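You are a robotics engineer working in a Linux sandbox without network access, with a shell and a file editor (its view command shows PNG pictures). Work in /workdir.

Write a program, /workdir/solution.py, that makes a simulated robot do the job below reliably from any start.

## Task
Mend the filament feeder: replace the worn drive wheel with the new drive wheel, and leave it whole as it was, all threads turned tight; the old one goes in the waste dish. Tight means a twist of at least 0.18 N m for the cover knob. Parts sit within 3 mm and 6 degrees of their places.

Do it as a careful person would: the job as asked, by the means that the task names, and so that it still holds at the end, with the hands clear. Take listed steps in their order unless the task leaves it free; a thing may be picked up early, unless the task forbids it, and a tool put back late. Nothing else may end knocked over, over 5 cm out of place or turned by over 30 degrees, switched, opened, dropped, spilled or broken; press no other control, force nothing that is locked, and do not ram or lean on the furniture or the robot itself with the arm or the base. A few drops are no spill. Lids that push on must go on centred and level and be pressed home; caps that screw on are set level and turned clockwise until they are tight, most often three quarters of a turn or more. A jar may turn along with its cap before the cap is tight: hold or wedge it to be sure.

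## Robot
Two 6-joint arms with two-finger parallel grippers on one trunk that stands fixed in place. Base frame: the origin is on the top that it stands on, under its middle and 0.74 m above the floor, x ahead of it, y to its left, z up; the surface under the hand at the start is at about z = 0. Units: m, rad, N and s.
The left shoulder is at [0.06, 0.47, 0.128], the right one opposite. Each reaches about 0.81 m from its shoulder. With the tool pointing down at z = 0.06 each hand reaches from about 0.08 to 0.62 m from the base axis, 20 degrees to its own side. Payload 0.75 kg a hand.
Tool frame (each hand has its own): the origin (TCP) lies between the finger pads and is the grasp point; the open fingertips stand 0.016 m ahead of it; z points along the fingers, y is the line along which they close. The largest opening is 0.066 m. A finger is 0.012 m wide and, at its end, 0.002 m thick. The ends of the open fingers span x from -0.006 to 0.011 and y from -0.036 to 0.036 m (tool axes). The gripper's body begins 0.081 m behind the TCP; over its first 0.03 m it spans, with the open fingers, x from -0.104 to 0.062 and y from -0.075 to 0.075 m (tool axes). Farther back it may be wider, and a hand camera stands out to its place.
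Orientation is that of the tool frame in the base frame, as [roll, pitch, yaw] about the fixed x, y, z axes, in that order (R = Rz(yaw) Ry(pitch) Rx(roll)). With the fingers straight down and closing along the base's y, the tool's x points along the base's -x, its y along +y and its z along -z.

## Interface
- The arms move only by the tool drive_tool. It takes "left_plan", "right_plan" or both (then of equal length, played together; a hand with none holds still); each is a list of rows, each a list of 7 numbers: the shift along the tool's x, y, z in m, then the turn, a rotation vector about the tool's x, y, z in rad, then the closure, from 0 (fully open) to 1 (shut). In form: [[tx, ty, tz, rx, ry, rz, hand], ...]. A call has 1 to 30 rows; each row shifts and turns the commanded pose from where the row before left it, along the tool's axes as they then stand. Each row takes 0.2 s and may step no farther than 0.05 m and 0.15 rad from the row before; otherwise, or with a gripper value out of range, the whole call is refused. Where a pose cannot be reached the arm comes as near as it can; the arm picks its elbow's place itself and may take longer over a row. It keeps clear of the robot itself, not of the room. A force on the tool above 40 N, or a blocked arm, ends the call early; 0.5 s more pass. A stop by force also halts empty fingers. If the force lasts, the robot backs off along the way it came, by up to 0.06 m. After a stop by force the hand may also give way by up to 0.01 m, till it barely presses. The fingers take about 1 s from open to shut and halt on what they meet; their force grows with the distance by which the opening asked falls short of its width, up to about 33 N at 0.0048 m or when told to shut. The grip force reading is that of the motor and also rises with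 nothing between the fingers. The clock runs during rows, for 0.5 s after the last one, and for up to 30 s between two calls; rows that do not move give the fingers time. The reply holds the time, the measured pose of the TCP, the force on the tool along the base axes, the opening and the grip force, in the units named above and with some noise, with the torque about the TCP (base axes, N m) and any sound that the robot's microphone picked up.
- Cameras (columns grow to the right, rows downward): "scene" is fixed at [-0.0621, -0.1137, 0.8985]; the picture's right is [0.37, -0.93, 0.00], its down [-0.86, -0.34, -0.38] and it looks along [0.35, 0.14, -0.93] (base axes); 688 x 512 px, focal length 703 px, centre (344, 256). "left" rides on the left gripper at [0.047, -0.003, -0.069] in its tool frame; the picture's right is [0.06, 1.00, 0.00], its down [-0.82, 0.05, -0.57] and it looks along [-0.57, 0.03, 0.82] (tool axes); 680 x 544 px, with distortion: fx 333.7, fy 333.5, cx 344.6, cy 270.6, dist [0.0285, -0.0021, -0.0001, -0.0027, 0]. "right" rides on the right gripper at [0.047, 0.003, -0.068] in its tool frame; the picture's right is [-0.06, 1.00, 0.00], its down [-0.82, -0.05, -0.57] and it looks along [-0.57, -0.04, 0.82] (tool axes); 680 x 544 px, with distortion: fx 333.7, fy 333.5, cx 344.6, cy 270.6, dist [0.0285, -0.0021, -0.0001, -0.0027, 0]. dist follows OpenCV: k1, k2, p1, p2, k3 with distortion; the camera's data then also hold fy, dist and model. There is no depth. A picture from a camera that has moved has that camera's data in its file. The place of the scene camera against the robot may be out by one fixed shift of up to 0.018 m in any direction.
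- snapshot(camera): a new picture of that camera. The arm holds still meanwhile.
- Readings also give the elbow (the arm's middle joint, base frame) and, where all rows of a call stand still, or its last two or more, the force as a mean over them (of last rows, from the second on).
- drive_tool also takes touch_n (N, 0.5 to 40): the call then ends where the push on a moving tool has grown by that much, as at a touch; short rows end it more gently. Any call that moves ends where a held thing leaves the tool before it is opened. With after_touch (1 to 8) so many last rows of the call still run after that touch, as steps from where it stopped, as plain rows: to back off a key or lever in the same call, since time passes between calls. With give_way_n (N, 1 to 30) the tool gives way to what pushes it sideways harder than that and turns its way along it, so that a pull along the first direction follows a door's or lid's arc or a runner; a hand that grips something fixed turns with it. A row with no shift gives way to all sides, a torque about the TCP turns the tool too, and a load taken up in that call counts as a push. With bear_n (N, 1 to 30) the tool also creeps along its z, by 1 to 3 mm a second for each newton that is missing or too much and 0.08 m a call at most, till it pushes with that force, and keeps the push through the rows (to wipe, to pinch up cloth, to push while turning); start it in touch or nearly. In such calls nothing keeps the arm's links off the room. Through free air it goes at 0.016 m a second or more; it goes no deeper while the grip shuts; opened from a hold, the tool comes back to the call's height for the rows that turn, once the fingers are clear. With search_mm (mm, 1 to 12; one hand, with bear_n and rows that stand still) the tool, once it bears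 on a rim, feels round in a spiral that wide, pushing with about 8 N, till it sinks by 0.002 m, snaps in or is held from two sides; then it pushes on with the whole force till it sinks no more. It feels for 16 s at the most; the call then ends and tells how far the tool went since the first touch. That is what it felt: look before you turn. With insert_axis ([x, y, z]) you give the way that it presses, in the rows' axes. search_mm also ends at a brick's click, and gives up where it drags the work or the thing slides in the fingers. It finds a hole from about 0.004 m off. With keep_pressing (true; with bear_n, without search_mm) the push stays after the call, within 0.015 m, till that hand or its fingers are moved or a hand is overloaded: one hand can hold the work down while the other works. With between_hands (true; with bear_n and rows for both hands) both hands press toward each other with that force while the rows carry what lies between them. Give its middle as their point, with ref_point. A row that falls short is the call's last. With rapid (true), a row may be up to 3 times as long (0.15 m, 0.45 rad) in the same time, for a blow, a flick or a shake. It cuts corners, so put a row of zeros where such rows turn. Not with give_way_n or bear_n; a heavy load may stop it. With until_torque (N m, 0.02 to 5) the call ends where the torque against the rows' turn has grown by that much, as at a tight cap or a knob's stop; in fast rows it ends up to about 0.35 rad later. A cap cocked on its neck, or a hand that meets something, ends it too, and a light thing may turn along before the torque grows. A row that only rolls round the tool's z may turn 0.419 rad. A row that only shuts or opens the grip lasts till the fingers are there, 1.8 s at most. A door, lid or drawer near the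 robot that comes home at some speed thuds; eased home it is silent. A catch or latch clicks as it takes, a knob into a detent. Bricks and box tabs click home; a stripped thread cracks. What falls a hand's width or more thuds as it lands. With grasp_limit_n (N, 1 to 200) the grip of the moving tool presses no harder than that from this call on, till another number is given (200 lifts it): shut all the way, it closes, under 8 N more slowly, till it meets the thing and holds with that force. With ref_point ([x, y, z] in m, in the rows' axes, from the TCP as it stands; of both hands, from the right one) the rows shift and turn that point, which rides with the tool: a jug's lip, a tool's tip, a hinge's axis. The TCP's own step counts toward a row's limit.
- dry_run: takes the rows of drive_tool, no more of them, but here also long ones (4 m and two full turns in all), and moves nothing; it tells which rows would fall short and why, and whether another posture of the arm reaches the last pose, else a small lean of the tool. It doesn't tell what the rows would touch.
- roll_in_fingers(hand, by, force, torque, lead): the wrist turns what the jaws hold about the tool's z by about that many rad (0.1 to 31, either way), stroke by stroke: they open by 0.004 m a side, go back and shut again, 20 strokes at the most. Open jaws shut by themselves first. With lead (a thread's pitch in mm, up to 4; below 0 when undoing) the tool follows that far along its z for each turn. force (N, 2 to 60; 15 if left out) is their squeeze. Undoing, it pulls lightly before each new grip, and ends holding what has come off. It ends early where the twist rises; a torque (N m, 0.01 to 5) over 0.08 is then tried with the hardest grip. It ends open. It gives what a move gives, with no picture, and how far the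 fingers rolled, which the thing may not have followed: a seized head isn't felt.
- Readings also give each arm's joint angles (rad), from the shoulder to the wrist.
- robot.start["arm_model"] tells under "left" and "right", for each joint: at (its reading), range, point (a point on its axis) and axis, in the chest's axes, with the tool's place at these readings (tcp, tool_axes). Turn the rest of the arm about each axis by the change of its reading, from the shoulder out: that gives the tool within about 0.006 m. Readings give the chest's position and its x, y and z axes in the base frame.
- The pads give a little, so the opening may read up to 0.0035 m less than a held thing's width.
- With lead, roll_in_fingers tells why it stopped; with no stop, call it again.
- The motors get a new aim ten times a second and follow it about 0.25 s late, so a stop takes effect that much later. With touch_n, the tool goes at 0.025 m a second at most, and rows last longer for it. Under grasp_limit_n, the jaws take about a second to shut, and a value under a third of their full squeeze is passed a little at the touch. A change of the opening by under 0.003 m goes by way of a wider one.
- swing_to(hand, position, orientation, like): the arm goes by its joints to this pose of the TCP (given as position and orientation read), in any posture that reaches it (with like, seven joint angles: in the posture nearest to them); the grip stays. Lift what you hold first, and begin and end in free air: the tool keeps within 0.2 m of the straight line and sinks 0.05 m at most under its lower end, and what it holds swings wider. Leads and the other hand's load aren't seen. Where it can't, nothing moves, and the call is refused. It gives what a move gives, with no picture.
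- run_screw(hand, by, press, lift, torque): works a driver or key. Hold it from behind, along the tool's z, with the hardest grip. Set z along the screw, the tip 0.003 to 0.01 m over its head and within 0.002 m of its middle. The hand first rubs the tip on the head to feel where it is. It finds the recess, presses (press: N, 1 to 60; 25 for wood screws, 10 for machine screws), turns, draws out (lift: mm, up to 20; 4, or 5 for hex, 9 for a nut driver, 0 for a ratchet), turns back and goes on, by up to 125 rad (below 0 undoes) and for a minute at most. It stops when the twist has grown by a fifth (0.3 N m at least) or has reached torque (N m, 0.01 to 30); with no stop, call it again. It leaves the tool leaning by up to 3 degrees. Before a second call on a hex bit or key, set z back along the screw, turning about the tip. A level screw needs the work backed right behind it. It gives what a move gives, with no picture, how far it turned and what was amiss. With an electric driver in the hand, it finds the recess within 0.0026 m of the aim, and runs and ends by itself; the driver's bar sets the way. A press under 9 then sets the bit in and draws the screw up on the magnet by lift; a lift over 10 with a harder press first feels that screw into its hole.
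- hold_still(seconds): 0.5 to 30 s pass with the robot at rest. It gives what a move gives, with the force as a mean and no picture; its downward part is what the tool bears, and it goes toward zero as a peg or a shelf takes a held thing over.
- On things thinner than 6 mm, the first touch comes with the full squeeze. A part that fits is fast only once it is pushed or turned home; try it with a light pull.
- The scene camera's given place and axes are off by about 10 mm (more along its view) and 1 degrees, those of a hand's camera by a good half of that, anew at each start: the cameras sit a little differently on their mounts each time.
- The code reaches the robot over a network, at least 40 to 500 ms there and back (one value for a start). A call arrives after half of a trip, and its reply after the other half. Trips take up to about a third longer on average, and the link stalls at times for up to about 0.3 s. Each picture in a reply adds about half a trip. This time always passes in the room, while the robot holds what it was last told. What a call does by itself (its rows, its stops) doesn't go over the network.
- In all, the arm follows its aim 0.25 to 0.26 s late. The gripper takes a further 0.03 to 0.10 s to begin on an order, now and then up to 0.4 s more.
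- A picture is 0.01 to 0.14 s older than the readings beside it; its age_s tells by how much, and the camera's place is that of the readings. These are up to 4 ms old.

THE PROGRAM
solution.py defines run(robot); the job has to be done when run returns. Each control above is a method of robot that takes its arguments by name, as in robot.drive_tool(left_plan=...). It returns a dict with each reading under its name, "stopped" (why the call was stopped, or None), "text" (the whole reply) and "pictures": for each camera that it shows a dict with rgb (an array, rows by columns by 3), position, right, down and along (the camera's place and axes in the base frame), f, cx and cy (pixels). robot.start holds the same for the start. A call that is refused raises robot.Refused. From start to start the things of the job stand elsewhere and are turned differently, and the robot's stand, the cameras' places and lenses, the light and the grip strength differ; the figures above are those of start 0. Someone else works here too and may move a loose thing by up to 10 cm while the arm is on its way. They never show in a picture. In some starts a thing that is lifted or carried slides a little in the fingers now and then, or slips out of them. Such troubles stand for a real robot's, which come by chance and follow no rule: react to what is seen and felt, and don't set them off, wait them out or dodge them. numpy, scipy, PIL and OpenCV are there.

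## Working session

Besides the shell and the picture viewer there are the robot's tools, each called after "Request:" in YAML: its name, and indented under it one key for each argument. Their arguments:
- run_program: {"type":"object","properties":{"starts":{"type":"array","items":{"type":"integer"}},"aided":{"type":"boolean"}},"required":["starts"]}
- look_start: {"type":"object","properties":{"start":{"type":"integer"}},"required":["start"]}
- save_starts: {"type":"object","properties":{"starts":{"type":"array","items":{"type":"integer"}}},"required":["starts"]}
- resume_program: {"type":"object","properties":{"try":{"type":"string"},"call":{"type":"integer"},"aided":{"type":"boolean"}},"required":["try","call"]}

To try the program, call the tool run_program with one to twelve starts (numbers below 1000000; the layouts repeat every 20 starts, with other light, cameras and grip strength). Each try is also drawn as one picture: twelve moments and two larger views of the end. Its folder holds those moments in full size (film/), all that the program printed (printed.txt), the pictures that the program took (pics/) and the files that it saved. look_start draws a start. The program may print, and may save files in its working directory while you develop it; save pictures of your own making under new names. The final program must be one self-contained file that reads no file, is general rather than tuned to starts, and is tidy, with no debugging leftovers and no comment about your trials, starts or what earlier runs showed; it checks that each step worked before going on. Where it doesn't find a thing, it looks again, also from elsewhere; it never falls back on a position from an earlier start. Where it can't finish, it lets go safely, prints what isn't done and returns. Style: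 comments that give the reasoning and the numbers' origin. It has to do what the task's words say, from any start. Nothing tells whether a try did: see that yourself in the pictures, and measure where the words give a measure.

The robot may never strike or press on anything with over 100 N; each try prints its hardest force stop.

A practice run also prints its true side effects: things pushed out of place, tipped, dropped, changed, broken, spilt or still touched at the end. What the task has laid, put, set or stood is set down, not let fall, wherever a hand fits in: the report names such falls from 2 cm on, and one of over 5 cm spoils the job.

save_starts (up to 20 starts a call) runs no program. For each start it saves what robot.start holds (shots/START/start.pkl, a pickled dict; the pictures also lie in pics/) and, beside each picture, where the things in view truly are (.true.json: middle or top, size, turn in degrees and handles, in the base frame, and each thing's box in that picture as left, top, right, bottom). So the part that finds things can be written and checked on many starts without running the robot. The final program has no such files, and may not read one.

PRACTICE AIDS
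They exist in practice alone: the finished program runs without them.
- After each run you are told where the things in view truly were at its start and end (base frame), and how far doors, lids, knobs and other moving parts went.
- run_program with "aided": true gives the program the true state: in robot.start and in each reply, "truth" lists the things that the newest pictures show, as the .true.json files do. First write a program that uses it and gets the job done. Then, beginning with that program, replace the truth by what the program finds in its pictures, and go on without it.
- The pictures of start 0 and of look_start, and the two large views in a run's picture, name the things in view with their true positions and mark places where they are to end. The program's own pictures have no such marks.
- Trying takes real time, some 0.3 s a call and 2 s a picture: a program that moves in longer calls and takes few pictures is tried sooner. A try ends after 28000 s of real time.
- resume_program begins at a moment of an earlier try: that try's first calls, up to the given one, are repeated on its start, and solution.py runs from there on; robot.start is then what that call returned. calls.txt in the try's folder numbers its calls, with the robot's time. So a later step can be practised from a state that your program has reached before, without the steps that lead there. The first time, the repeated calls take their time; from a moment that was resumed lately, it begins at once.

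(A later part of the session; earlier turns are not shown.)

```bash
cd /workdir && cat src/a_base.py
```

```text
import cv2
import numpy as np
from scipy.spatial import ConvexHull
from scipy.spatial.transform import Rotation

inv, norm = np.linalg.inv, np.linalg.norm


class Trouble(Exception):
    """A step could not be done."""


# ------------------------------------------------------------------ frames

def frame(rotation=None, position=(0, 0, 0)):
    T = np.eye(4)
    T[:3, 3] = position
    if rotation is not None:
        T[:3, :3] = rotation
    return T


def shift(x=0.0, y=0.0, z=0.0):
    return frame(None, (x, y, z))


def turn(rotvec):
    return Rotation.from_rotvec(rotvec).as_matrix()


def rotvec(R):
    return Rotation.from_matrix(R).as_rotvec()


def yaw_turn(angle):
    return turn([0, 0, angle])


def twist(x):
    return frame(turn(x[3:]), x[:3])


def apply(T, points):
    return np.asarray(points, float) @ T[:3, :3].T + T[:3, 3]


def wrap(angle):
    return (angle + np.pi) % (2 * np.pi) - np.pi


def standing(position, yaw=0.0):
    return frame(yaw_turn(yaw), position)


def yaw_of(T):
    return np.arctan2(T[1, 0], T[0, 0])


def upright(T, height):
    """The standing pose that agrees with T at this height over its foot."""
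    return standing(apply(T, (0, 0, height)) - (0, 0, height), yaw_of(T))


def hanging(position, heading):
    """Tool pose with the fingers straight down and the camera looking toward `heading`."""
    return frame(yaw_turn(heading) @ np.diag([-1.0, 1.0, -1.0]), position)


def heading_of(T):
    return np.arctan2(-T[1, 0], -T[0, 0])


# ------------------------------------------------------------------ shapes

def line(a, b, step=0.0012, vague=0.0):
    """Rows of points along a straight edge: place, tangent, and by how much light may shift the edge."""
    a, b = np.array(a, float), np.array(b, float)
    n = max(1, round(norm(b - a) / step))
    points = a + ((np.arange(n) + 0.5) / n)[:, None] * (b - a)
    return np.c_[points, np.tile([*(b - a) / norm(b - a), vague], (n, 1))]


class Mark:
    """A closed line on a surface, given by its corners in millimetres."""

    def __init__(self, corners, vague=0.0):
        self.corners = np.asarray(corners) / 1000
        self.edges = np.vstack([line(a, b, vague=vague / 1000)
                                for a, b in zip(self.corners, np.roll(self.corners, 1, 0))])

    def shows(self, eye):
        return self.edges

    def hides(self, points, eye):
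        return np.zeros(len(points), bool)


class Solid:
    """A convex body, given by its corners in millimetres. One that isn't `drawn` only hides things."""

    def __init__(self, *corners, vague=0.0, drawn=True):
        self.corners, self.drawn = np.vstack(corners) / 1000, drawn
        hull = ConvexHull(self.corners)
        self.planes = np.unique(hull.equations.round(7), axis=0)
        edges, faces = [], []
        for i, (triangle, neighbours) in enumerate(zip(hull.simplices, hull.neighbors)):
            for k, j in enumerate(neighbours):
                if i < j and hull.equations[i, :3] @ hull.equations[j, :3] < 0.9999:
                    edges.append(line(*self.corners[np.delete(triangle, k)], vague=vague / 1000))
                    faces += [hull.equations[[i, j], :3]] * len(edges[-1])
        self.edges, self.faces = np.vstack(edges), np.array(faces)
        self.sharp = (self.faces[:, 0] * self.faces[:, 1]).sum(1) < 0.6

    def shows(self, eye):
        """Its outline, and the sharp edges that face the eye."""
        facing = np.einsum("nkj,nj->nk", self.faces, eye - self.edges[:, :3]) > 0
        return self.edges[self.drawn & ((facing[:, 0] != facing[:, 1]) | (facing[:, 0] & self.sharp))]

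    def hides(self, points, eye):
        """Which points have this body, less a skin of 0.1 mm, between them and the eye."""
        out = points @ self.planes[:, :3].T + self.planes[:, 3] + 0.0001
        gain = self.planes[:, :3] @ eye + self.planes[:, 3] + 0.0001 - out
        cross = -out / np.where(gain == 0, 1e-12, gain)
        return np.where(gain < 0, cross, 0).max(1).clip(0) < np.where(gain >= 0, cross, 1).min(1)


def seen_edges(shape, T):
    """The edges of a shape (a list of solids and marks) that a camera sees, T being its pose there."""
    eye = inv(T)[:3, 3]
    edges = np.vstack([piece.shows(eye) for piece in shape])
    return edges[~np.any([piece.hides(edges[:, :3], eye) for piece in shape], axis=0)]


def corners_of(shape):
    return np.vstack([piece.corners for piece in shape])


def ring(x, y, z, radius, n=None):
    """The corners of a level polygon; with n left out, enough of them to pass for a circle."""
    n = n or int(10 + 2.5 * radius)
    a = np.arange(n) / n * 2 * np.pi
    return np.c_[x + radius * np.cos(a), y + radius * np.sin(a), np.full(n, z)]


def block(xs, ys, zs, **options):
    return Solid([(x, y, z) for x in xs for y in ys for z in zs], **options)


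def cylinder(x, y, zs, radius, **options):
    return Solid(*[ring(x, y, z, radius) for z in zs], **options)


# ------------------------------------------------------------------ pictures

class View:
    """One picture with its lens model; `pose` is the camera's pose as reported."""

    def __init__(self, picture):
        self.img = cv2.GaussianBlur(picture["rgb"].astype(np.float32), (0, 0), 0.8)
        self.focal = np.array([picture["f"], picture.get("fy", picture["f"])], float)
        self.centre = np.array([picture["cx"], picture["cy"]], float)
        self.dist = np.array(picture.get("dist", np.zeros(5)), float)
        axes = np.array([picture["right"], picture["down"], picture["along"]], float).T
        self.pose = frame(Rotation.from_matrix(axes).as_matrix(), picture["position"])
        self.clear = np.zeros(self.img.shape[:2], np.uint8)     # 1 where nothing is in the way
        self.clear[4:-4, 4:-4] = 1

    def pixel(self, P):
        """Pixels of points given in the camera's frame."""
        depth = np.maximum(P[..., 2], 0.005)
        x, y = P[..., 0] / depth, P[..., 1] / depth
        k1, k2, p1, p2, k3 = self.dist
        r = np.minimum(x * x + y * y, 4)
        g = 1 + r * (k1 + r * (k2 + r * k3))
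        bent = [x * g + 2 * p1 * x * y + p2 * (r + 2 * x * x),
                y * g + p1 * (r + 2 * y * y) + 2 * p2 * x * y]
        return np.stack(bent, -1) * self.focal + self.centre

    def on_level(self, pixels, camera, z):
        """Where these pixels' rays meet the height z, for a camera at the pose `camera`."""
        K = np.array([[self.focal[0], 0, self.centre[0]], [0, self.focal[1], self.centre[1]], [0, 0, 1]])
        flat = cv2.undistortPoints(np.asarray(pixels, float).reshape(-1, 1, 2), K, self.dist).reshape(-1, 2)
        rays = np.c_[flat, np.ones(len(flat))] @ camera[:3, :3].T
        return camera[:3, 3] + rays * ((z - camera[2, 3]) / rays[:, 2])[:, None]

    def silhouette(self, P):
        """Mask of the convex hull of points given in the camera's frame."""
        hull = cv2.convexHull(self.pixel(P).round().astype(np.int32))
        return cv2.fillConvexPoly(np.zeros_like(self.clear), hull, 1)

    def block_out(self, P):
        self.clear[cv2.dilate(self.silhouette(P), np.ones((9, 9))) > 0] = 0

    def index(self, pixels):
        columns, rows = np.moveaxis(pixels.round().astype(int), -1, 0)
        return rows.clip(0, self.clear.shape[0] - 1), columns.clip(0, self.clear.shape[1] - 1)


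def sample(img, pixels):
    return cv2.remap(img, pixels[..., 0].astype(np.float32), pixels[..., 1].astype(np.float32),
                     cv2.INTER_CUBIC, borderMode=cv2.BORDER_REPLICATE)


def edge_pixels(view, T, edges):
    """Pixels of edge points, with the edge's direction and normal in the picture."""
    P = apply(T, edges[:, :3])
    at = view.pixel(P)
    along = view.pixel(P + 1e-4 * edges[:, 3:6] @ T[:3, :3].T) - at
    along /= norm(along, axis=1)[:, None] + 1e-12
    return at, along, np.c_[along[:, 1], -along[:, 0]]


def seek_edges(view, T, edges, reach):
    """For each model point, the nearest clear step in colour within `reach` pixels across the edge."""
    at, along, across = edge_pixels(view, T, edges)
    steps = np.arange(-reach - 1, reach + 1.01, 0.5)
    probes = at[:, None] + steps[None, :, None] * across[:, None]
    profile = sum(sample(view.img, probes + k * along[:, None]) for k in (-1, 0, 1)) / 3
    slope = norm(profile[:, 2:] - profile[:, :-2], axis=2) * view.clear[view.index(probes[:, 1:-1])]
    before, here, after, steps = slope[:, :-2], slope[:, 1:-1], slope[:, 2:], steps[2:-2]
    peaks = here * ((here >= before) & (here > after) & (before * after > 0))
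    # Strength counts only up to a point, so that a glaring edge doesn't draw its faint neighbour to it.
    best = np.arange(len(at)), (peaks / (peaks + 15) * np.exp(-0.5 * (steps / reach) ** 2)).argmax(1)
    vertex = 0.5 * (before[best] - after[best]) / (before[best] - 2 * here[best] + after[best] - 1e-9)
    offset = steps[best[1]] + 0.5 * np.clip(vertex, -1, 1)
    return at + offset[:, None] * across, across, peaks[best]


def fit_edges(view, guess, model, reaches, spread):
    """Refine a guess of a thing's pose in the camera's frame till its edges lie on the picture's.

    model(T) gives the edges in sight; `spread` holds the three shifts and three turns by which
    the guess may be off. Returns the pose and the share of the edges that were found in place.
    """
    T, x, prior = guess, np.zeros(6), 1 / np.array(spread) ** 2
    for reach in reaches:
        edges = model(T)
        edges = edges[view.clear[view.index(view.pixel(apply(T, edges[:, :3])))] > 0]
        if len(edges) < 30:
            return T, 0.0
        found, across, strength = seek_edges(view, T, edges, reach)
        seen = strength > 5     # grey levels a pixel; the grain stays below this
        blur = np.hypot(0.5, edges[:, 6] * view.focal[0] / apply(T, edges[:, :3])[:, 2])

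        def misfit(x):
            return ((view.pixel(apply(guess @ twist(x), edges[:, :3])) - found) * across).sum(1)

        for k in range(4):
            r = misfit(x)
            J = np.array([(misfit(x + 1e-6 * e) - r) / 1e-6 for e in np.eye(6)]).T
            # Neighbouring points err alike, so ten of them count for one.
            weight = seen / (10 * blur ** 2) / (1 + (r / np.maximum(1.3 * blur, reach / (2 + k))) ** 2) ** 2
            x = x - np.linalg.solve(J.T @ (J * weight[:, None]) + np.diag(prior),
                                    J.T @ (weight * r) + prior * x)
        T = guess @ twist(x)
    return T, np.average(seen & (np.abs(misfit(x)) < 2 * blur), weights=1 / blur)


def match(view, T, shape, span, turns, spread):
    """Fit a shape that may lie up to `span` aside of the pose T, and be turned by any of `turns`.

    A grid of poses is scored by the picture's slopes across the shape's edges, and the best few
    are refined. Returns what fit_edges does.
    """
    blur = 2.0
    smooth = cv2.GaussianBlur(view.img, (0, 0), blur)
    gx, gy = (cv2.Sobel(smooth, -1, *d, scale=1 / 8) for d in ((1, 0), (0, 1)))
    slopes = np.array([norm(np.cos(a) * gx + np.sin(a) * gy, axis=2) for a in np.arange(6) * np.pi / 6])
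    slopes = np.where(view.clear, slopes / (slopes + 4), 0.3)
    # Grid steps of two blur widths in the picture leave no edge farther than one from a grid pose.
    step = 2 * blur * apply(T, corners_of(shape))[:, 2].mean() / view.focal[0]
    side = np.arange(-round(span / step), round(span / step) + 1) * step
    offsets = np.stack(np.meshgrid(side, side, [0.0]), -1).reshape(-1, 3)
    guesses = []
    for angle in turns:
        turned = T @ standing((0, 0, 0), angle)
        edges = seen_edges(shape, turned)
        edges = edges[::len(edges) // 300 + 1]
        across = edge_pixels(view, turned, edges)[2]
        way = np.round(np.arctan2(across[:, 1], across[:, 0]) / np.pi * 6).astype(int) % 6
        score = slopes[(way, *view.index(view.pixel(apply(turned, edges[:, :3] + offsets[:, None]))))].mean(1)
        guesses += [(score[k], turned @ shift(*offsets[k])) for k in np.argsort(score)[-2:]]
    guesses.sort(key=lambda guess: -guess[0])
    searches = ((14, 10, 7, 4, 3, 2), (6, 4, 3, 2), (6, 4, 3, 2), (4, 3, 2, 2))
    fits = [fit_edges(view, guess, lambda T: seen_edges(shape, T), reaches, spread)
            for (_, guess), reaches in zip(guesses[:1] + guesses[:2] + [(0, T)], searches)]
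    return max(fits, key=lambda fit: fit[1])


# ------------------------------------------------------------------ colours

# Hues in degrees, once the table is taken for grey; they keep within 15 degrees in any light.
RED, YELLOW, GREEN, TEAL, ANY = 0, 42, 125, 182, None


def tints(view):
    """Hue, saturation and brightness of each pixel against the table, the palest large surface."""
    top = view.img.max(2)
    pale = top - view.img.min(2) < 0.25 * top
    table = np.median(view.img[pale & (top >= np.median(top[pale]))], axis=0)
    return cv2.split(cv2.cvtColor(view.img / table, cv2.COLOR_RGB2HSV))


def patches(view, camera, hue, z):
    """The patches of one hue, laid out at the height z: (pose, length, width) of each."""
    hues, saturation, brightness = tints(view)
    if hue is ANY:      # no hue to go by: whatever is lighter or darker than what lies round it
        reach = int(0.06 * view.focal[0] / (camera[2, 3] - z)) | 1
        around = cv2.medianBlur(np.clip(100 * brightness, 1, 255).astype(np.uint8), min(reach, 201)) / 100
        mask = (brightness < 0.78 * around) | (brightness > 1.3 * around)
    else:
        tolerance, least = {RED: (11, 0.42), YELLOW: (18, 0.35)}.get(hue, (24, 0.2))
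        mask = (np.abs((hues - hue + 180) % 360 - 180) < tolerance) & (saturation > least) & (brightness > 0.15)
    mask = cv2.morphologyEx((mask * view.clear).astype(np.uint8), cv2.MORPH_OPEN, np.ones((2, 2)))
    mask = cv2.morphologyEx(mask, cv2.MORPH_CLOSE, np.ones((3, 3)))
    found = []
    for outline in cv2.findContours(mask, cv2.RETR_EXTERNAL, cv2.CHAIN_APPROX_SIMPLE)[0]:
        if cv2.contourArea(outline) >= 12:
            flat = view.on_level(cv2.convexHull(outline), camera, z)[:, :2]
            middle, (length, width), angle = cv2.minAreaRect(flat.astype(np.float32))
            yaw = np.radians(angle) + (np.pi / 2 if width > length else 0)
            found.append((standing((*middle, 0), yaw), max(length, width), min(length, width)))
    return found
```

```bash
cd /workdir; cat ed.py; cat tm.py | head -200; ls runs
```

```text
class Ed:
    def __init__(s,p):s.p='/workdir/src/'+p;s.s=open(s.p).read()
    def sub(s,a,b,n=1):
        assert s.s.count(a)>=1,a
        assert n!=1 or s.s.count(a)==1,('ambiguous',a)
        s.s=s.s.replace(a,b);return s
    def cut(s,a,b,new):
        i=s.s.index(a);j=s.s.index(b,i) if b else len(s.s);s.s=s.s[:i]+new+s.s[j:];return s
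    def save(s):open(s.p,'w').write(s.s)
import sys,mock,numpy as np,traceback
np.set_printoptions(precision=4,suppress=True,linewidth=160)
for st in map(int,[a for a in sys.argv[1:] if a.isdigit()]):
    ns={} if '-v' in sys.argv else {'print':lambda *a,**k:None}
    exec(compile(''.join(open('src/'+f).read() for f in('a_base.py','b_arm.py','c_things.py','d_job.py')),'solution.py','exec'),ns)
    m=mock.Mock(st,ns)
    for a in sys.argv[1:]:
        if '=' in a:exec(a,dict(ns,E=m.events))
    try:ns['run'](m)
    except Exception:traceback.print_exc()
    F=np.linalg.inv(m.W['feeder']);J=ns['Job'](m)
    print(st,'calls',m.n,'time %.0f'%m.t,'turns %.1f'%m.turns,{k:((F@m.W[k])[:3,3]*1000).round().tolist() for k in('new','cover','knob')},'worn',((np.linalg.inv(m.W['waste'])@m.W['worn'])[:3,3]*1000).round(),'pole %.3f'%J.clearance([t[2] for t in m.trace[::2]],[J.pole]),m.warn[:3],flush=True)
002_start0
003_start0
003_start1
004_start0
004_start1
005_start19
005_start6
006_start2
006_start4
006_start5
007_start2
008_start1
009_start1
010_start0
011_start0
012_start1
012_start2
013_start0
013_start10
013_start2
013_start5
014_start5
015_start5
016_start0
017_start0
018_start0
019_start0
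```

```bash
cd /workdir && tail -80 solution.py | head -5; sed -n '/^def TEST/,$p' solution.py; cat runs/019_start0/printed.txt | tail -80
```

```text
def run(robot):
    Job(robot).mend()
REPLAY=('013_start0',7)

def TEST(self):
    arm=self.arm;knob=self.knob;knob.grasp=knob.grasp+[0,0,.002]
    self.reach_knob(self.stroke_range()+np.pi/2);self.grip_knob()
    arm.move(shift(z=-.008)@arm.pose,touching=True);q0=arm.q[5]
    def say(pic):
        t=''
        if pic:
            r=self.robot.snapshot(camera='left');T={o['name']:o for o in r['truth']};t=(T['cover knob']['yaw'],T['feeder cover']['yaw'])
        print('==',np.degrees(arm.q[5]-q0).round(1),arm.reply['left_torque'][2],arm.reply['left_force'],arm.width,arm.pose[2,3].round(4),t)
    say(1)
    for s,n in((1,6),(-1,22),(1,32),(-1,4)):
        for k in range(n):
            arm.drive([[0.0]*5+[.02*s,1.0]]*2+[[0.0]*6+[1.0]]*3);say(k%6==5 or k==n-1)
[12]   feeder True 0.88 [-1.24 -0.39  0.24 -0.09 -0.29  0.07]
[12]   knob 0.97 [ 0.05 -0.09 -0.27] 7.300036765913479
[14]   feeder True 0.89 [-0.04  0.03  0.17 -0.14  0.07 -0.09]
[14]   knob 0.97 [-0.01 -0.11 -0.33] 7.337959112738975
[16]   feeder False 0.91 [-0.05 -0.24  0.23  0.    0.04  0.03]
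[16]   knob 0.95 [ 0.02 -0.12 -0.35] 7.146841893538405
[18]   feeder False 0.92 [ 0.04  0.24 -0.26 -0.02  0.04 -0.06]
[18]   knob 0.92 [ 0.02 -0.1  -0.32] 7.280701890697578
[18]   centred [ 0.57 -0.3   0.55  0.01  0.3   0.  ]
[21] == 0.0 -0.07 [-0.8, -3.5, 18.9] 0.0257 0.1073 (53.0, 53.0)
[22] == -1.1 0.26 [-2.9, 3.7, 13.2] 0.0257 0.1072 
[23] == -3.5 0.2 [-2.3, 1.3, 13.9] 0.0255 0.107 
[24] == -5.9 0.12 [-3.3, 2.1, 13.7] 0.0254 0.1069 
[25] == -7.9 0.22 [-1.3, -2.8, 16.2] 0.0252 0.1067 
[26] == -9.9 0.25 [-0.7, -2.1, 17.4] 0.0252 0.1066 
[28] == -12.1 0.27 [-0.1, -3.4, 17.0] 0.0252 0.1065 (49.0, 53.0)
[29] == -12.3 -0.12 [-1.1, -2.8, 16.2] 0.0252 0.1065 
[30] == -10.0 -0.16 [-0.9, -0.4, 12.7] 0.0252 0.1065 
[31] == -7.7 -0.22 [-1.8, 5.9, 9.1] 0.0252 0.1065 
[32] == -4.9 -0.18 [0.7, -0.4, 12.0] 0.0252 0.1064 
[33] == -2.8 -0.16 [0.4, -2.5, 16.4] 0.0252 0.1064 
[35] == -0.5 -0.13 [-0.1, -1.8, 15.0] 0.0252 0.1064 (60.0, 53.0)
[36] == 1.9 -0.08 [-2.2, 4.7, 12.6] 0.0252 0.1063 
[37] == 4.2 -0.09 [-1.8, 5.0, 12.7] 0.0252 0.1063 
[38] == 6.5 -0.08 [-2.1, 5.5, 11.0] 0.0252 0.1063 
[39] == 8.9 -0.07 [0.1, -1.3, 13.7] 0.0252 0.1063 
[40] == 11.3 -0.11 [-0.3, 0.2, 13.0] 0.0252 0.1063 
[42] == 13.3 -0.07 [0.6, -7.1, 16.6] 0.0252 0.1062 (74.0, 53.0)
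[43] == 15.8 -0.03 [0.6, -5.8, 15.9] 0.0252 0.1062 
[44] == 18.4 -0.05 [1.7, -5.4, 16.2] 0.0252 0.1062 
[45] == 20.6 -0.02 [-2.4, 5.1, 11.0] 0.0252 0.1062 
[46] == 22.9 -0.07 [-2.2, 5.6, 11.4] 0.0252 0.1059 
[47] == 24.8 -0.06 [-0.8, -2.0, 14.1] 0.0252 0.1059 
[49] == 27.3 -0.06 [-2.0, 4.7, 11.0] 0.0252 0.1059 (89.0, 53.0)
[50] == 29.5 -0.02 [-0.5, -0.7, 13.1] 0.0252 0.1058 
[51] == 31.7 -0.07 [-1.4, 0.6, 11.1] 0.0252 0.1058 
[52] == 34.0 -0.07 [-3.4, 6.9, 11.0] 0.0252 0.1058 
[54] == 36.3 0.01 [-1.3, 0.2, 11.0] 0.0252 0.1058 (98.0, 53.0)
[55] == 35.2 0.07 [-0.3, -1.0, 12.5] 0.0252 0.1058 
[56] == 32.7 0.06 [-0.1, -0.7, 12.0] 0.0252 0.1057 
[57] == 30.3 0.1 [-0.5, -2.5, 14.4] 0.0252 0.1057 
[58] == 27.8 0.01 [-1.8, 2.8, 12.4] 0.0252 0.1057 
[59] == 25.6 0.03 [-1.6, 4.3, 11.5] 0.0252 0.1057 
[61] == 23.6 0.04 [-3.2, 2.7, 12.9] 0.0252 0.1056 (85.0, 53.0)
[62] == 21.2 0.04 [-0.1, -2.4, 13.6] 0.0252 0.1056 
[63] == 18.7 0.08 [0.1, -2.2, 15.4] 0.0252 0.1056 
[64] == 16.7 0.1 [-2.9, 3.9, 11.4] 0.0252 0.1056 
[65] == 14.4 0.0 [-2.9, 5.8, 9.9] 0.0252 0.1056 
[66] == 11.9 0.09 [-2.1, 2.3, 14.0] 0.0252 0.1055 
[68] == 10.1 0.11 [0.2, -2.3, 14.1] 0.0252 0.1055 (72.0, 53.0)
[69] == 7.6 0.08 [0.0, -2.0, 15.3] 0.0252 0.1055 
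[70] == 4.9 0.08 [-1.5, -2.6, 15.6] 0.0252 0.1055 
[71] == 3.1 0.13 [-1.1, -1.3, 14.4] 0.0252 0.1054 
[72] == 0.8 0.15 [-2.7, 4.4, 12.7] 0.0251 0.1054 
[73] == -1.6 0.14 [-0.6, -1.3, 14.8] 0.0251 0.1054 
[75] == -3.5 0.21 [-0.6, -1.6, 12.9] 0.0251 0.1054 (59.0, 53.0)
[76] == -5.6 0.18 [-2.8, 3.0, 12.4] 0.0251 0.1056 
[77] == -8.1 0.19 [-1.0, -2.2, 12.1] 0.0251 0.1056 
[78] == -10.0 0.23 [1.8, -6.0, 14.5] 0.0251 0.1056 
[79] == -12.6 0.21 [-3.3, 5.9, 7.1] 0.0251 0.1056 
[80] == -14.6 0.29 [-2.6, 3.5, 10.8] 0.0251 0.1055 
[82] == -16.8 0.33 [-2.3, 5.2, 9.8] 0.0251 0.1055 (46.0, 53.0)
[83] == -18.6 0.37 [-1.0, -2.2, 11.5] 0.0251 0.1054 
[84] == -21.4 0.35 [-3.4, 4.8, 10.6] 0.0251 0.1054 
[85] == -23.4 0.42 [-2.8, 5.1, 10.1] 0.0251 0.1054 
[86] == -25.2 0.49 [-0.9, -1.7, 12.8] 0.0251 0.1053 
[87] == -27.6 0.48 [-1.3, -1.7, 13.7] 0.0252 0.1053 
[89] == -29.6 0.51 [-3.5, 4.1, 10.3] 0.0252 0.1052 (36.0, 52.0)
[90] == -32.1 0.51 [-1.0, -1.3, 12.2] 0.0254 0.1052 
[92] == -34.1 0.6 [-3.9, 4.3, 10.3] 0.0254 0.1048 (33.0, 52.0)
[93] == -34.3 0.08 [-3.3, 6.0, 9.9] 0.0254 0.1048 
[94] == -33.0 -0.12 [-2.5, 6.2, 9.1] 0.0252 0.1047 
[95] == -30.8 -0.2 [0.8, -2.1, 14.6] 0.0251 0.1045 
[97] == -28.9 -0.31 [-2.8, 9.5, 8.0] 0.0251 0.1043 (33.0, 52.0)
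```

```bash
cd /workdir && grep -v "feeder False\|feeder True" runs/018_start0/printed.txt | cut -c1-220 | tail -70; echo ------; grep -v "feeder False\|feeder True" runs/017_start0/printed.txt | cut -c1-220 | tail -70
```

```text
[431] == 0.0 [0.7, 0.18, 0.1] [-1.0, 2.7, 30.6] 0.0254 0.1051 -114.0 56.0 [0.225, 0.05, 0.092]
[433] == -1.9 [0.72, 0.19, 0.18] [-1.0, 1.3, 28.6] 0.0254 0.1041 -115.0 56.0 [0.225, 0.05, 0.092]
[435] == -3.8 [0.39, 0.29, 0.2] [-3.3, 5.5, 25.0] 0.0254 0.1039 -117.0 55.0 [0.225, 0.05, 0.092]
[437] == -6.3 [0.5, 0.26, 0.25] [-3.5, 6.6, 25.2] 0.0254 0.1038 -120.0 55.0 [0.225, 0.05, 0.092]
[439] == -8.4 [0.53, 0.27, 0.28] [-2.7, 5.4, 25.0] 0.0254 0.1037 -122.0 55.0 [0.225, 0.05, 0.092]
[441] == -10.3 [0.45, 0.23, 0.3] [-3.0, 5.3, 24.9] 0.0254 0.1036 -124.0 55.0 [0.225, 0.05, 0.092]
[443] == -12.4 [0.62, 0.32, 0.37] [-1.1, 1.3, 27.3] 0.0254 0.1034 -126.0 55.0 [0.225, 0.05, 0.092]
[445] == -15.1 [0.45, 0.2, 0.36] [-4.2, 6.3, 25.7] 0.0254 0.1032 -128.0 55.0 [0.225, 0.05, 0.092]
[447] == -17.0 [0.57, 0.27, 0.39] [-2.0, 2.0, 25.7] 0.0255 0.1031 -131.0 55.0 [0.225, 0.05, 0.092]
[449] == -20.2 [0.38, 0.2, 0.16] [-4.2, 7.4, 22.3] 0.0255 0.103 -133.0 55.0 [0.225, 0.05, 0.092]
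[451] == -22.2 [0.61, 0.18, 0.23] [-1.7, 2.7, 24.9] 0.0255 0.103 -136.0 55.0 [0.225, 0.049, 0.092]
[453] == -24.4 [0.39, 0.13, 0.27] [-4.8, 7.0, 23.9] 0.0254 0.1029 -138.0 55.0 [0.225, 0.049, 0.092]
[455] == -26.7 [0.3, 0.2, 0.29] [-4.3, 7.0, 23.5] 0.0254 0.1029 -140.0 55.0 [0.225, 0.049, 0.092]
[457] == -29.0 [0.59, 0.32, 0.32] [-2.0, 1.8, 26.4] 0.0254 0.1029 -142.0 55.0 [0.225, 0.049, 0.092]
[459] == -31.1 [0.89, 0.06, 0.38] [-2.8, 1.2, 26.4] 0.0254 0.1029 -145.0 55.0 [0.225, 0.049, 0.092]
[461] == -33.7 [0.63, -0.09, 0.35] [-5.7, 7.4, 23.4] 0.0254 0.1029 -147.0 55.0 [0.225, 0.049, 0.092]
[463] == -35.4 [0.83, 0.02, 0.43] [-4.5, 6.1, 25.5] 0.0254 0.1029 -149.0 55.0 [0.225, 0.049, 0.092]
[465] == -37.7 [0.6, 0.32, 0.47] [-3.7, 5.5, 26.0] 0.0254 0.1029 -151.0 55.0 [0.225, 0.049, 0.092]
[467] == -39.6 [0.74, 0.33, 0.54] [-1.5, 0.7, 25.8] 0.0254 0.1029 -153.0 55.0 [0.225, 0.049, 0.092]
[469] == -41.1 [0.73, 0.36, 0.58] [-2.0, 1.3, 26.6] 0.0254 0.1029 -155.0 55.0 [0.225, 0.049, 0.092]
[471] == -43.4 [0.63, 0.02, 0.7] [-4.5, 6.6, 25.3] 0.0254 0.1029 -157.0 55.0 [0.225, 0.049, 0.092]
[473] == -46.0 [0.73, 0.38, 0.61] [-2.0, 2.6, 25.9] 0.0254 0.1029 -159.0 55.0 [0.225, 0.049, 0.092]
[475] == -47.8 [0.55, 0.21, 0.69] [-5.2, 5.4, 24.8] 0.0254 0.1029 -161.0 55.0 [0.225, 0.049, 0.092]
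[477] == -50.5 [0.77, 0.28, 0.69] [-3.5, 1.8, 23.7] 0.0254 0.1029 -164.0 55.0 [0.225, 0.049, 0.092]
[479] == -52.7 [0.43, 0.19, 0.69] [-5.1, 7.7, 21.7] 0.0254 0.1028 -166.0 55.0 [0.225, 0.049, 0.092]
[481] == -54.9 [0.56, 0.15, 0.72] [-4.2, 6.3, 23.1] 0.0252 0.1028 -168.0 55.0 [0.225, 0.049, 0.092]
[483] == -57.1 [0.64, 0.2, 0.76] [-4.8, 6.7, 24.5] 0.0252 0.1028 -170.0 55.0 [0.225, 0.049, 0.092]
[485] == -59.3 [0.52, 0.21, 0.81] [-4.0, 8.5, 24.0] 0.0252 0.1028 -172.0 55.0 [0.225, 0.049, 0.092]
[487] == -61.6 [0.58, 0.15, 0.81] [-4.4, 6.0, 24.5] 0.0252 0.1028 -174.0 55.0 [0.225, 0.049, 0.092]
[489] == -63.9 [0.38, 0.04, 0.82] [-5.1, 7.6, 22.6] 0.0252 0.1028 -176.0 55.0 [0.225, 0.049, 0.092]
[491] == -66.0 [0.66, 0.0, 0.88] [-6.1, 7.2, 24.6] 0.0252 0.1025 -178.0 55.0 [0.225, 0.049, 0.092]
------
[316] STEP knob in the hand
[320]   in hand knob 0.95 [ 0.34 -0.01  0.68  0.15 -0.34  0.02]
[320]   offset [ 0.72  0.11 44.44] [-0.75  0.47] -126.0
[322]   in hand knob 0.97 [-0.06 -0.01  0.08  0.04  0.01 -0.02]
[322]   offset [ 1.   -1.34 31.83] [-0.26  0.15] -126.2
[324]   in hand knob 0.98 [ 0.24  0.06 -0.28 -0.2   0.26  0.05]
[324]   offset [ 0.36  0.54 20.84] [-0.43 -0.53] -126.4
[326]   in hand knob 0.99 [-0.03 -0.02  0.03  0.1  -0.07 -0.01]
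[326]   offset [ 0.12  0.4  20.52] [-0.5 -0.5] -126.4
[334]   in hand knob 0.99 [ 0.06 -0.01 -0.12  0.06 -0.03  0.08]
[334]   offset [-0.53 -0.48  6.  ] [-0.56 -0.24] -126.4
[340]   knob 0.99 [-0.74 -0.48  5.65] 17.6599316579024
[342]   centred [-0.44  0.62  0.13 -0.12 -0.02  0.12]
[344] stroke 0 True [-0.21, 0.02, 0.06]
[347]   knob 0.98 [-0.69 -0.36  5.02] 15.221759528751711
[351]   centred [-0.41  0.66  0.44 -0.02  0.03  0.23]
[353] stroke 1 True [0.24, 0.18, 0.06]
[356]   knob 0.99 [-0.67 -0.37  4.55] 15.598358212796752
[359]   centred [ 0.29 -0.34  1.26 -0.37 -0.2   0.28]
[361] stroke 2 True [0.04, -0.05, 0.0]
[364]   knob 0.99 [-0.64 -0.36  4.06] 14.319877775507015
[366]   centred [-0.27  0.49 -0.18  0.08 -0.11  0.  ]
[368] stroke 3 True [-0.08, -0.07, 0.1]
[371]   knob 1.00 [-0.66 -0.44  3.62] 14.672032185016654
[375]   centred [-0.36  0.54 -1.69  0.36  0.11 -0.17]
[377] stroke 4 True [0.28, -0.06, 0.02]
[380]   knob 0.98 [-0.64 -0.45  3.16] 14.419041205959967
[384]   centred [-0.36  0.09  1.04 -0.05  0.1   0.52]
[386] stroke 5 True [0.09, -0.03, 0.02]
[389]   knob 1.00 [-0.63 -0.42  2.67] 14.950037052257434
[392]   centred [-0.06 -0.02 -1.54  0.12  0.1   0.23]
[394] stroke 6 True [0.01, -0.05, 0.04]
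[397]   knob 1.00 [-0.6  -0.47  2.18] 15.136675694504486
[399]   centred [0.24 0.37 0.09 0.34 0.17 0.28]
[401] stroke 7 True [-0.08, 0.0, 0.05]
[404]   knob 0.95 [-0.86 -0.02  1.47] 13.344984361849793
[406]   centred [-0.35  0.03  0.61 -0.04  0.05  0.57]
[408] stroke 8 True [0.55, 0.29, 0.06]
[411]   knob 0.97 [-0.83 -0.01  0.99] 12.89066645444321
[415]   centred [-0.09  0.99 -2.26 -0.01  0.31  0.4 ]
[417] stroke 9 True [-0.01, 0.02, 0.02]
[420]   knob 1.00 [-0.77  0.07  0.52] 11.456726099087728
[422]   centred [ 0.92  0.24 -0.36 -0.2   0.14  0.4 ]
[424]    > stopped in row 29 (left hand): the torque grew by the amount asked; the commanded pose is now the measured one
[424] stroke 10 False [0.44, 0.15, -0.13]
[427]   knob 0.97 [-0.78  0.05  0.15] 17.139226179335683
[428]   centred [-0.6   0.29  0.2  -0.02  0.36  0.29]
[431]    > stopped in row 12 (left hand): the torque grew by the amount asked; the commanded pose is now the measured one
[431]   final 0.25 False -0.2490989235305141 [0.33, 0.13, -0.03] [2.5, -6.2, 5.3]
[435]   knob 0.99 [-0.78  0.02 -0.08] 2.606710639171455
[435]   centred [-0.8  -0.44  0.1  -0.78  0.4   0.  ]
[438]    > stopped in row 3 (left hand): the torque grew by the amount asked; the commanded pose is now the measured one
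[438]   final 0.25 False -0.020846321013916258 [0.33, 0.13, -0.21] [1.9, -5.5, 5.4]
[442]   knob 1.00 [-0.8   0.07  0.01] 1.893355453948912
[444]   centred [ 0.4   0.01  1.34 -0.07 -0.31  0.16]
[447]    > stopped in row 13 (left hand): the torque grew by the amount asked; the commanded pose is now the measured one
[447]   final 0.35 False -0.23820874298129735 [0.33, -0.06, -0.12] [0.6, -4.2, 5.3]
[451]   knob 1.00 [-0.67 -0.06 -0.29] 32.11695496311037
[454]   centred [-0.26  0.79 -0.86  0.18 -0.29  0.01]
[457]    > stopped in row 7 (left hand): the torque grew by the amount asked; the commanded pose is now the measured one
[457]   final 0.45 False -0.10268672318315586 [0.22, 0.12, 0.0] [2.5, -5.0, 5.5]
[461]   knob 0.99 [-0.68 -0.06 -0.3 ] 30.72115399337505
[465]   centred [ 1.01  0.16  3.11 -0.28 -0.4   0.29]
[468]   final 0.6 True -0.43554343893910075 [0.4, 0.26, 0.22] [0.4, -2.7, 17.2]
[472]   knob 0.98 [-0.84 -0.1  -0.55] 29.809481591842125
[476]   centred [-2.63  4.42 -2.98  0.95  0.75  0.02]
[479]   final 0.8 True -0.4344347527280447 [0.1, -0.02, 0.26] [-3.6, 7.1, 13.3]
[483]   knob 1.00 [-0.89 -0.06 -0.29] 5.023702297715811
```

```bash
cd /workdir && cat mock.py; grep -v "feeder False\|feeder True" runs/013_start0/printed.txt | cut -c1-200 | sed -n '/^\[316\]/,$p' | head -120
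```

```text
"""Toy stand-in for the robot: dead bands, limits, stub perception, grasp/contact/thread book-keeping."""
import pickle,json,glob,numpy as np
class Mock:
    class Refused(Exception): pass
    def __init__(s,start,ns):
        s.ns=ns;globals().update({k:v for k,v in ns.items() if not k.startswith('__') and k!='print'})
        s.start=pickle.load(open(f'/workdir/shots/{start}/start.pkl','rb'))
        T={o['name']:o for o in json.load(open(glob.glob(f'/workdir/shots/{start}/pics/*scene*.true.json')[0]))['things']}
        P=lambda n:standing((*T[n]['centre'][:2],T[n]['foot_top_z'][0]),np.radians(T[n]['yaw']))
        F=P('filament feeder')
        s.W=dict(feeder=F,worn=F@shift(z=.0603),new=P('new drive wheel'),cover=F@shift(z=.078),knob=F@shift(0,-.0204,.086),waste=P('waste dish'),spares=P('spares dish'))
        s.G=dict(worn=(.02,.0175,.0603),new=(.02,.0175,.0603),cover=(.0175,.0516,.078),knob=(.0195,.0254,.086))
        s.k={side:Arm(s,side) for side in('left','right')}
        s.q={k:a.q.copy() for k,a in s.k.items()};s.c={k:a.q.copy() for k,a in s.k.items()}
        s.T={k:a.reading.copy() for k,a in s.k.items()};s.w={k:.066 for k in s.k};s.t=0;s.n=0;s.trace=[]
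        s.rng=np.random.default_rng(start);s.hold={};s.turns=6.;s.cam=None;s.events={};s.warn=[]
        ns['match']=s.match;ns['patches']=s.patches;Arm.find_mount=lambda a,v:True
    def tool(s,k):return s.k[k].forward(s.q[k])[0]
    def match(s,view,T,shape,span,turns,spread):
        C=s.cam;G=C@T;kind={'feeder':len(shape)>10,'cover':len(shape)==5,'knob':len(shape)==4,'worn':len(shape)==2,'new':len(shape)==2}
        for n in kind:
            if kind[n] and norm(s.W[n][:2,3]-G[:2,3])<span*1.4+.006 and abs(s.W[n][2,3]-G[2,3])<.015 and s.W[n][2,:3]@G[2,:3]>.9:
                W=s.W[n].copy()
                if n in('worn','new'):W=W@standing((0,0,0),yaw_of(inv(W)@G))
                return inv(C)@W@twist(s.rng.normal(size=6)*[1e-4,1e-4,2e-4,2e-3,2e-3,2e-3]),.9
        return T,.3
    def patches(s,view,camera,hue,z):
        L={RED:[('waste',.121,.101)],GREEN:[('spares',.121,.101)],TEAL:[('cover',.082,.053)],YELLOW:[('knob',.028,.026),('new',.02,.018)],ANY:[('worn',.02,.018),('new',.02,.018)]}[hue]
        out=[]
        for n,a,b in L:
            p=apply(inv(s.cam),s.W[n][:3,3])
            if p[2]>0 and np.all(np.abs(view.pixel(p)-view.centre)<view.centre) and view.clear[view.index(view.pixel(p))] or n in('cover','knob') and s.cam[2,3]>.5:
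                q=apply(camera,p);out.append((standing((*q[:2]+s.rng.normal(size=2)*.001,0),yaw_of(s.W[n])+np.pi*s.rng.integers(2)),a,b))
        return out
    def reply(s,stopped=None):
        o=dict(stopped=stopped,text='',time_s=s.t)
        for k,a in s.k.items():
            T=s.tool(k);o[k+'_position']=T[:3,3].round(4).tolist();o[k+'_orientation']=Rotation.from_matrix(T[:3,:3]).as_euler('xyz').round(3).tolist()
            o[k+'_joint angles']=np.insert(s.q[k],2,0).tolist();o[k+'_gripper_width']=s.w[k];o[k+'_torque']=[0,0,0];o[k+'_force']=[0,0,0];o[k+'_grasp_force']=0
        return o
    def floor(s,n,p):
        l=apply(inv(s.W['feeder']),p)-([0,-.0204,0] if n=='knob' else 0)
        if norm(l[:2])<.002:return s.G[n][2]+(max(0,6-s.turns)*.001 if n=='knob' else 0)
        if norm(l[:2])<.012:return .077 if n in('new','worn') else .0995
        for d,z in(('waste',.004),('spares',.006)):
            if np.all(np.abs(apply(inv(s.W[d]),p)[:2])<[.06,.05]):return z
        return 0
    def drive_tool(s,left_plan=None,right_plan=None,**kw):
        s.n+=1;n=0;stop=None
        for k,rows in(('left',left_plan),('right',right_plan)):
            if rows is None: continue
            a=s.k[k];assert 1<=len(rows)<=30;n=len(rows)
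            lim=np.array(s.start['arm_model'][k]['range'])[JOINTS]
            for r in rows:
                r=np.array(r,float);assert np.linalg.norm(r[:3])<=.05 and 0<=r[6]<=1
                assert np.linalg.norm(r[3:6])<=(.419 if not r[:5].any() else .15),r
                s.T[k]=s.T[k]@twist(r[:6]);s.c[k]=a.inverse(s.T[k],s.c[k])
                if np.any(s.c[k]<lim[:,0]) or np.any(s.c[k]>lim[:,1]): s.warn.append(('joint limit',s.n,k,s.c[k].round(2)))
                band=DEAD_BAND*(1+.04*s.rng.normal(size=6))
                s.q[k]=np.clip(s.q[k],s.c[k]-band,s.c[k]+band);T=s.tool(k);want=.066*(1-r[6])
                if k in s.hold and want>s.w[k]:
                    m,H=s.hold.pop(k);f=s.floor(m,s.W[m][:3,3])
                    if s.W[m][2,3]>f+.002:s.warn.append(('fell',s.n,m,s.W[m][2,3]-f))
                    s.W[m]=standing((*s.W[m][:2,3],f),yaw_of(s.W[m]))
                if k not in s.hold:
                    s.w[k]=want
                    for m,(h,w,_) in s.G.items():
                        if want<w and norm(apply(s.W[m],(0,0,h))-T[:3,3])<.005:s.hold[k]=(m,inv(T)@s.W[m]);s.w[k]=w
                else:
                    m,H=s.hold[k];p=(T@H)[:3,3];f=s.floor(m,p)
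                    if m=='knob' and .085<f<.093 and (s.turns>0 or (p[2]<f+.001 and r[5]>.1 and not r[:5].any())):
                        s.turns=max(0,s.turns+r[5]/2/np.pi)
                        if s.turns>6:
                            s.turns=6
                            if 'until_torque' in kw and r[5]>0:stop='torque'
                        if s.turns>0 and p[2]>f+.003:s.warn.append(('feeder lifted by the knob',s.n))
                        s.W[m]=standing(apply(s.W['feeder'],(0,-.0204,s.floor(m,p))),yaw_of(T@H))
                        if r[5]:s.hold[k]=(m,inv(T)@s.W[m])
                    else:
                        if p[2]<f and s.W[m][2,3]>f-.003:s.q[k]=a.inverse(shift(z=f-p[2])@T,s.q[k])
                        s.W[m]=s.tool(k)@H
                    e=s.events.get(('slip',m))
                    if e and p[2]>.1 and f==0:
                        del s.events['slip',m];s.hold.pop(k);s.w[k]=0;s.W[m]=e(s.W[m]);stop='it left the tool'
                s.trace.append((s.n,k,s.tool(k),s.w[k]))
                if stop:s.T[k]=s.tool(k);s.c[k]=s.q[k].copy();break
            for key in list(s.events):
                if key[0]=='move' and key[1] not in [h[0] for h in s.hold.values()] and s.W[key[1]][2,3]<.01 and .1<s.tool(k)[2,3] and norm(s.tool(k)[:2,3]-s.W[key[1]][:2,3])<.03:
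                    D=s.events.pop(key)
                    for m in([key[1]]+[m for m in s.G if s.W[m][2,3]>.05 and key[1]=='feeder']):s.W[m]=shift(*D)@s.W[m]
        s.t+=.2*n+.8
        return s.reply(stop)
    def snapshot(s,camera):
        s.n+=1;s.t+=.4;p=s.start['pictures'][camera]
        s.cam=s.tool(camera)@s.k[camera].stated_mount if camera!='scene' else shift(.01,-.012)@View(p).pose
        return dict(pictures={camera:p},text='')
[316]   width 0.0251
[316] STEP knob in the hand
[320]   in hand knob 0.98 [ 0.2934 -0.0315  0.7527  0.2953 -0.3491  0.0435]
[320]   offset 0.03 [ 0.7375 30.8848] [ 0.6445 -0.3586]
[322]   in hand knob 0.97 [ 0.0432  0.0101 -0.0415 -0.076   0.0608 -0.0573]
[322]   offset 0.018 [ 0.768  18.1744] [ 0.656  -0.3994]
[324]   in hand knob 0.99 [ 0.1226  0.033  -0.1256 -0.1665  0.1999  0.0407]
[324]   offset 0.011 [ 2.1973 11.7598] [-0.4135 -2.1581]
[326]   in hand knob 0.98 [ 0.0464  0.0032 -0.0668  0.0345  0.038  -0.0485]
[326]   offset 0.007 [0.4665 7.1686] [-0.2452  0.3969]
[328]   in hand knob 0.98 [ 0.0196  0.0145 -0.0276 -0.0494 -0.0029  0.1098]
[328]   offset 0.004 [0.4723 4.9407] [-0.2658  0.3904]
[334]   lowered True [0.7772 5.6409]
[335]   in hand knob 0.99 [ 0.0512  0.0731 -0.1164 -0.5491  0.0629 -0.0412]
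[335]   seen [0.6826 5.8835]
[341]   knob 1.00 [-0.591  -0.5246  5.5387] 16.794053919895298
[341]   centred [ 0.2042 -0.4842 -0.6109 -0.3924 -0.2914 -0.0006]
[343] stroke 0 True 0.0251 [  -0.5       0.1       0.1       0.7424   -1.1731 -178.2415] [-0.01, 0.16, 0.08]
[346]   knob 0.99 [-0.5706 -0.4407  5.0394] 17.474269825960967
[347]   centred [-0.1837 -0.8739  0.7351  0.1044  0.0072  0.285 ]
[349] stroke 1 True 0.0251 [   0.5       0.6      -0.5      -0.0662    0.519  -178.5339] [0.26, 0.16, 0.07]
[352]   knob 1.00 [-0.5712 -0.4188  4.5189] 17.892894512031035
[354]   centred [-0.1361 -0.0358 -1.5684  0.3405  0.2056  0.3416]
[356] stroke 2 True 0.0251 [  -0.4      -0.1      -0.4      -0.8408    1.0977 -178.7003] [0.07, -0.03, 0.04]
[359]   knob 0.98 [-0.6259 -0.4731  4.0147] 17.663087477292436
[362]   centred [-0.1044 -0.907   1.329  -0.1103  0.1096  0.0625]
[364] stroke 3 True 0.0252 [  -2.2      -0.2      -0.4       0.4457    0.1277 -178.7577] [0.04, 0.01, 0.03]
[367]   knob 0.98 [-0.6045 -0.4311  3.5512] 17.412857648856917
[367]   centred [-0.4236 -0.3308  1.3376  0.1744 -0.2048  0.0002]
[369] stroke 4 True 0.0251 [   0.1       0.4      -0.3       0.6414    0.1009 -178.5313] [0.23, 0.16, 0.06]
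[372]   knob 0.98 [-0.5726 -0.3915  3.0429] 17.605451544948885
[372]   centred [-0.4924  0.4108  1.7524  0.1767 -0.2061  0.0002]
[374] stroke 5 True 0.0251 [  -0.3       0.3      -0.3       0.6157    0.1899 -178.8732] [0.0, -0.11, 0.02]
[377]   knob 0.98 [-0.5852 -0.4268  2.6853] 17.12762377324886
[380]   centred [-0.6524  0.3228  1.9187  0.1424 -0.1008  0.2851]
[382] stroke 6 True 0.0251 [   0.7       0.6      -0.4       0.3569   -0.4859 -178.9287] [0.48, 0.09, 0.02]
[385]   knob 0.98 [-0.581  -0.4217  2.0721] 17.006799556073517
[385]   centred [ 0.1031  0.2865  1.3991 -0.227   0.0813  0.0002]
[387] stroke 7 True 0.0251 [  -0.4       0.2      -0.2      -0.3104   -1.2892 -178.8674] [-0.12, -0.12, 0.05]
[390]   knob 0.97 [-0.6348 -0.4049  1.5955] 15.541880619373686
[390]   centred [ 0.5576  0.2895  1.9953 -0.1731 -0.0788 -0.    ]
[392] stroke 8 True 0.0251 [  -1.4      -0.3      -0.4       0.2718   -1.2648 -178.6396] [-0.16, 0.02, 0.01]
[395]   knob 1.00 [-0.6089 -0.4894  1.0628] 15.489020613834416
[396]   centred [-0.6616  0.4764  0.0385 -0.0969  0.0609  0.057 ]
[398] stroke 9 True 0.0251 [   0.3      -0.5      -0.9      -0.0004    0.5241 -178.7647] [0.25, 0.26, 0.03]
[401]   knob 0.99 [-0.5712 -0.4371  0.5816] 16.17144345285693
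[401]   centred [ 0.0317  0.6868 -1.9998  0.6001 -0.0532  0.0012]
[403] stroke 10 True 0.0251 [  -0.6       0.       -0.5       0.3639    0.8442 -178.5875] [0.16, -0.1, 0.16]
[406]   knob 0.99 [-0.5971 -0.4866  0.167 ] 16.18149816950006
[407]   centred [ 0.0584  0.6913  1.9254  0.2443 -0.0593  0.2282]
[409]    > stopped in row 3 (left hand): the torque grew by the amount asked; the commanded pose is now the measured one
[409] stroke 11 False 0.0251 [-1.9     0.      0.      0.0678  0.3146 -6.2648] [0.25, 0.09, -0.18]
[410]   nudge True 0.002322730668167239 [0.47, 0.05, 0.2]
[411]   nudge True -0.029515927954016696 [-0.39, -0.12, 0.21]
[412]   nudge True -0.029522597444424648 [-0.05, -0.15, 0.25]
[413]   nudge True -0.025376222851523966 [0.31, 0.07, 0.29]
[414]   nudge True -0.026474793301547006 [0.06, -0.16, 0.28]
[415]   nudge True -0.03441539961846085 [0.57, 0.07, 0.33]
[418]   knob 1.00 [-0.6093 -0.4489  0.0256] 4.0594831979807084
```

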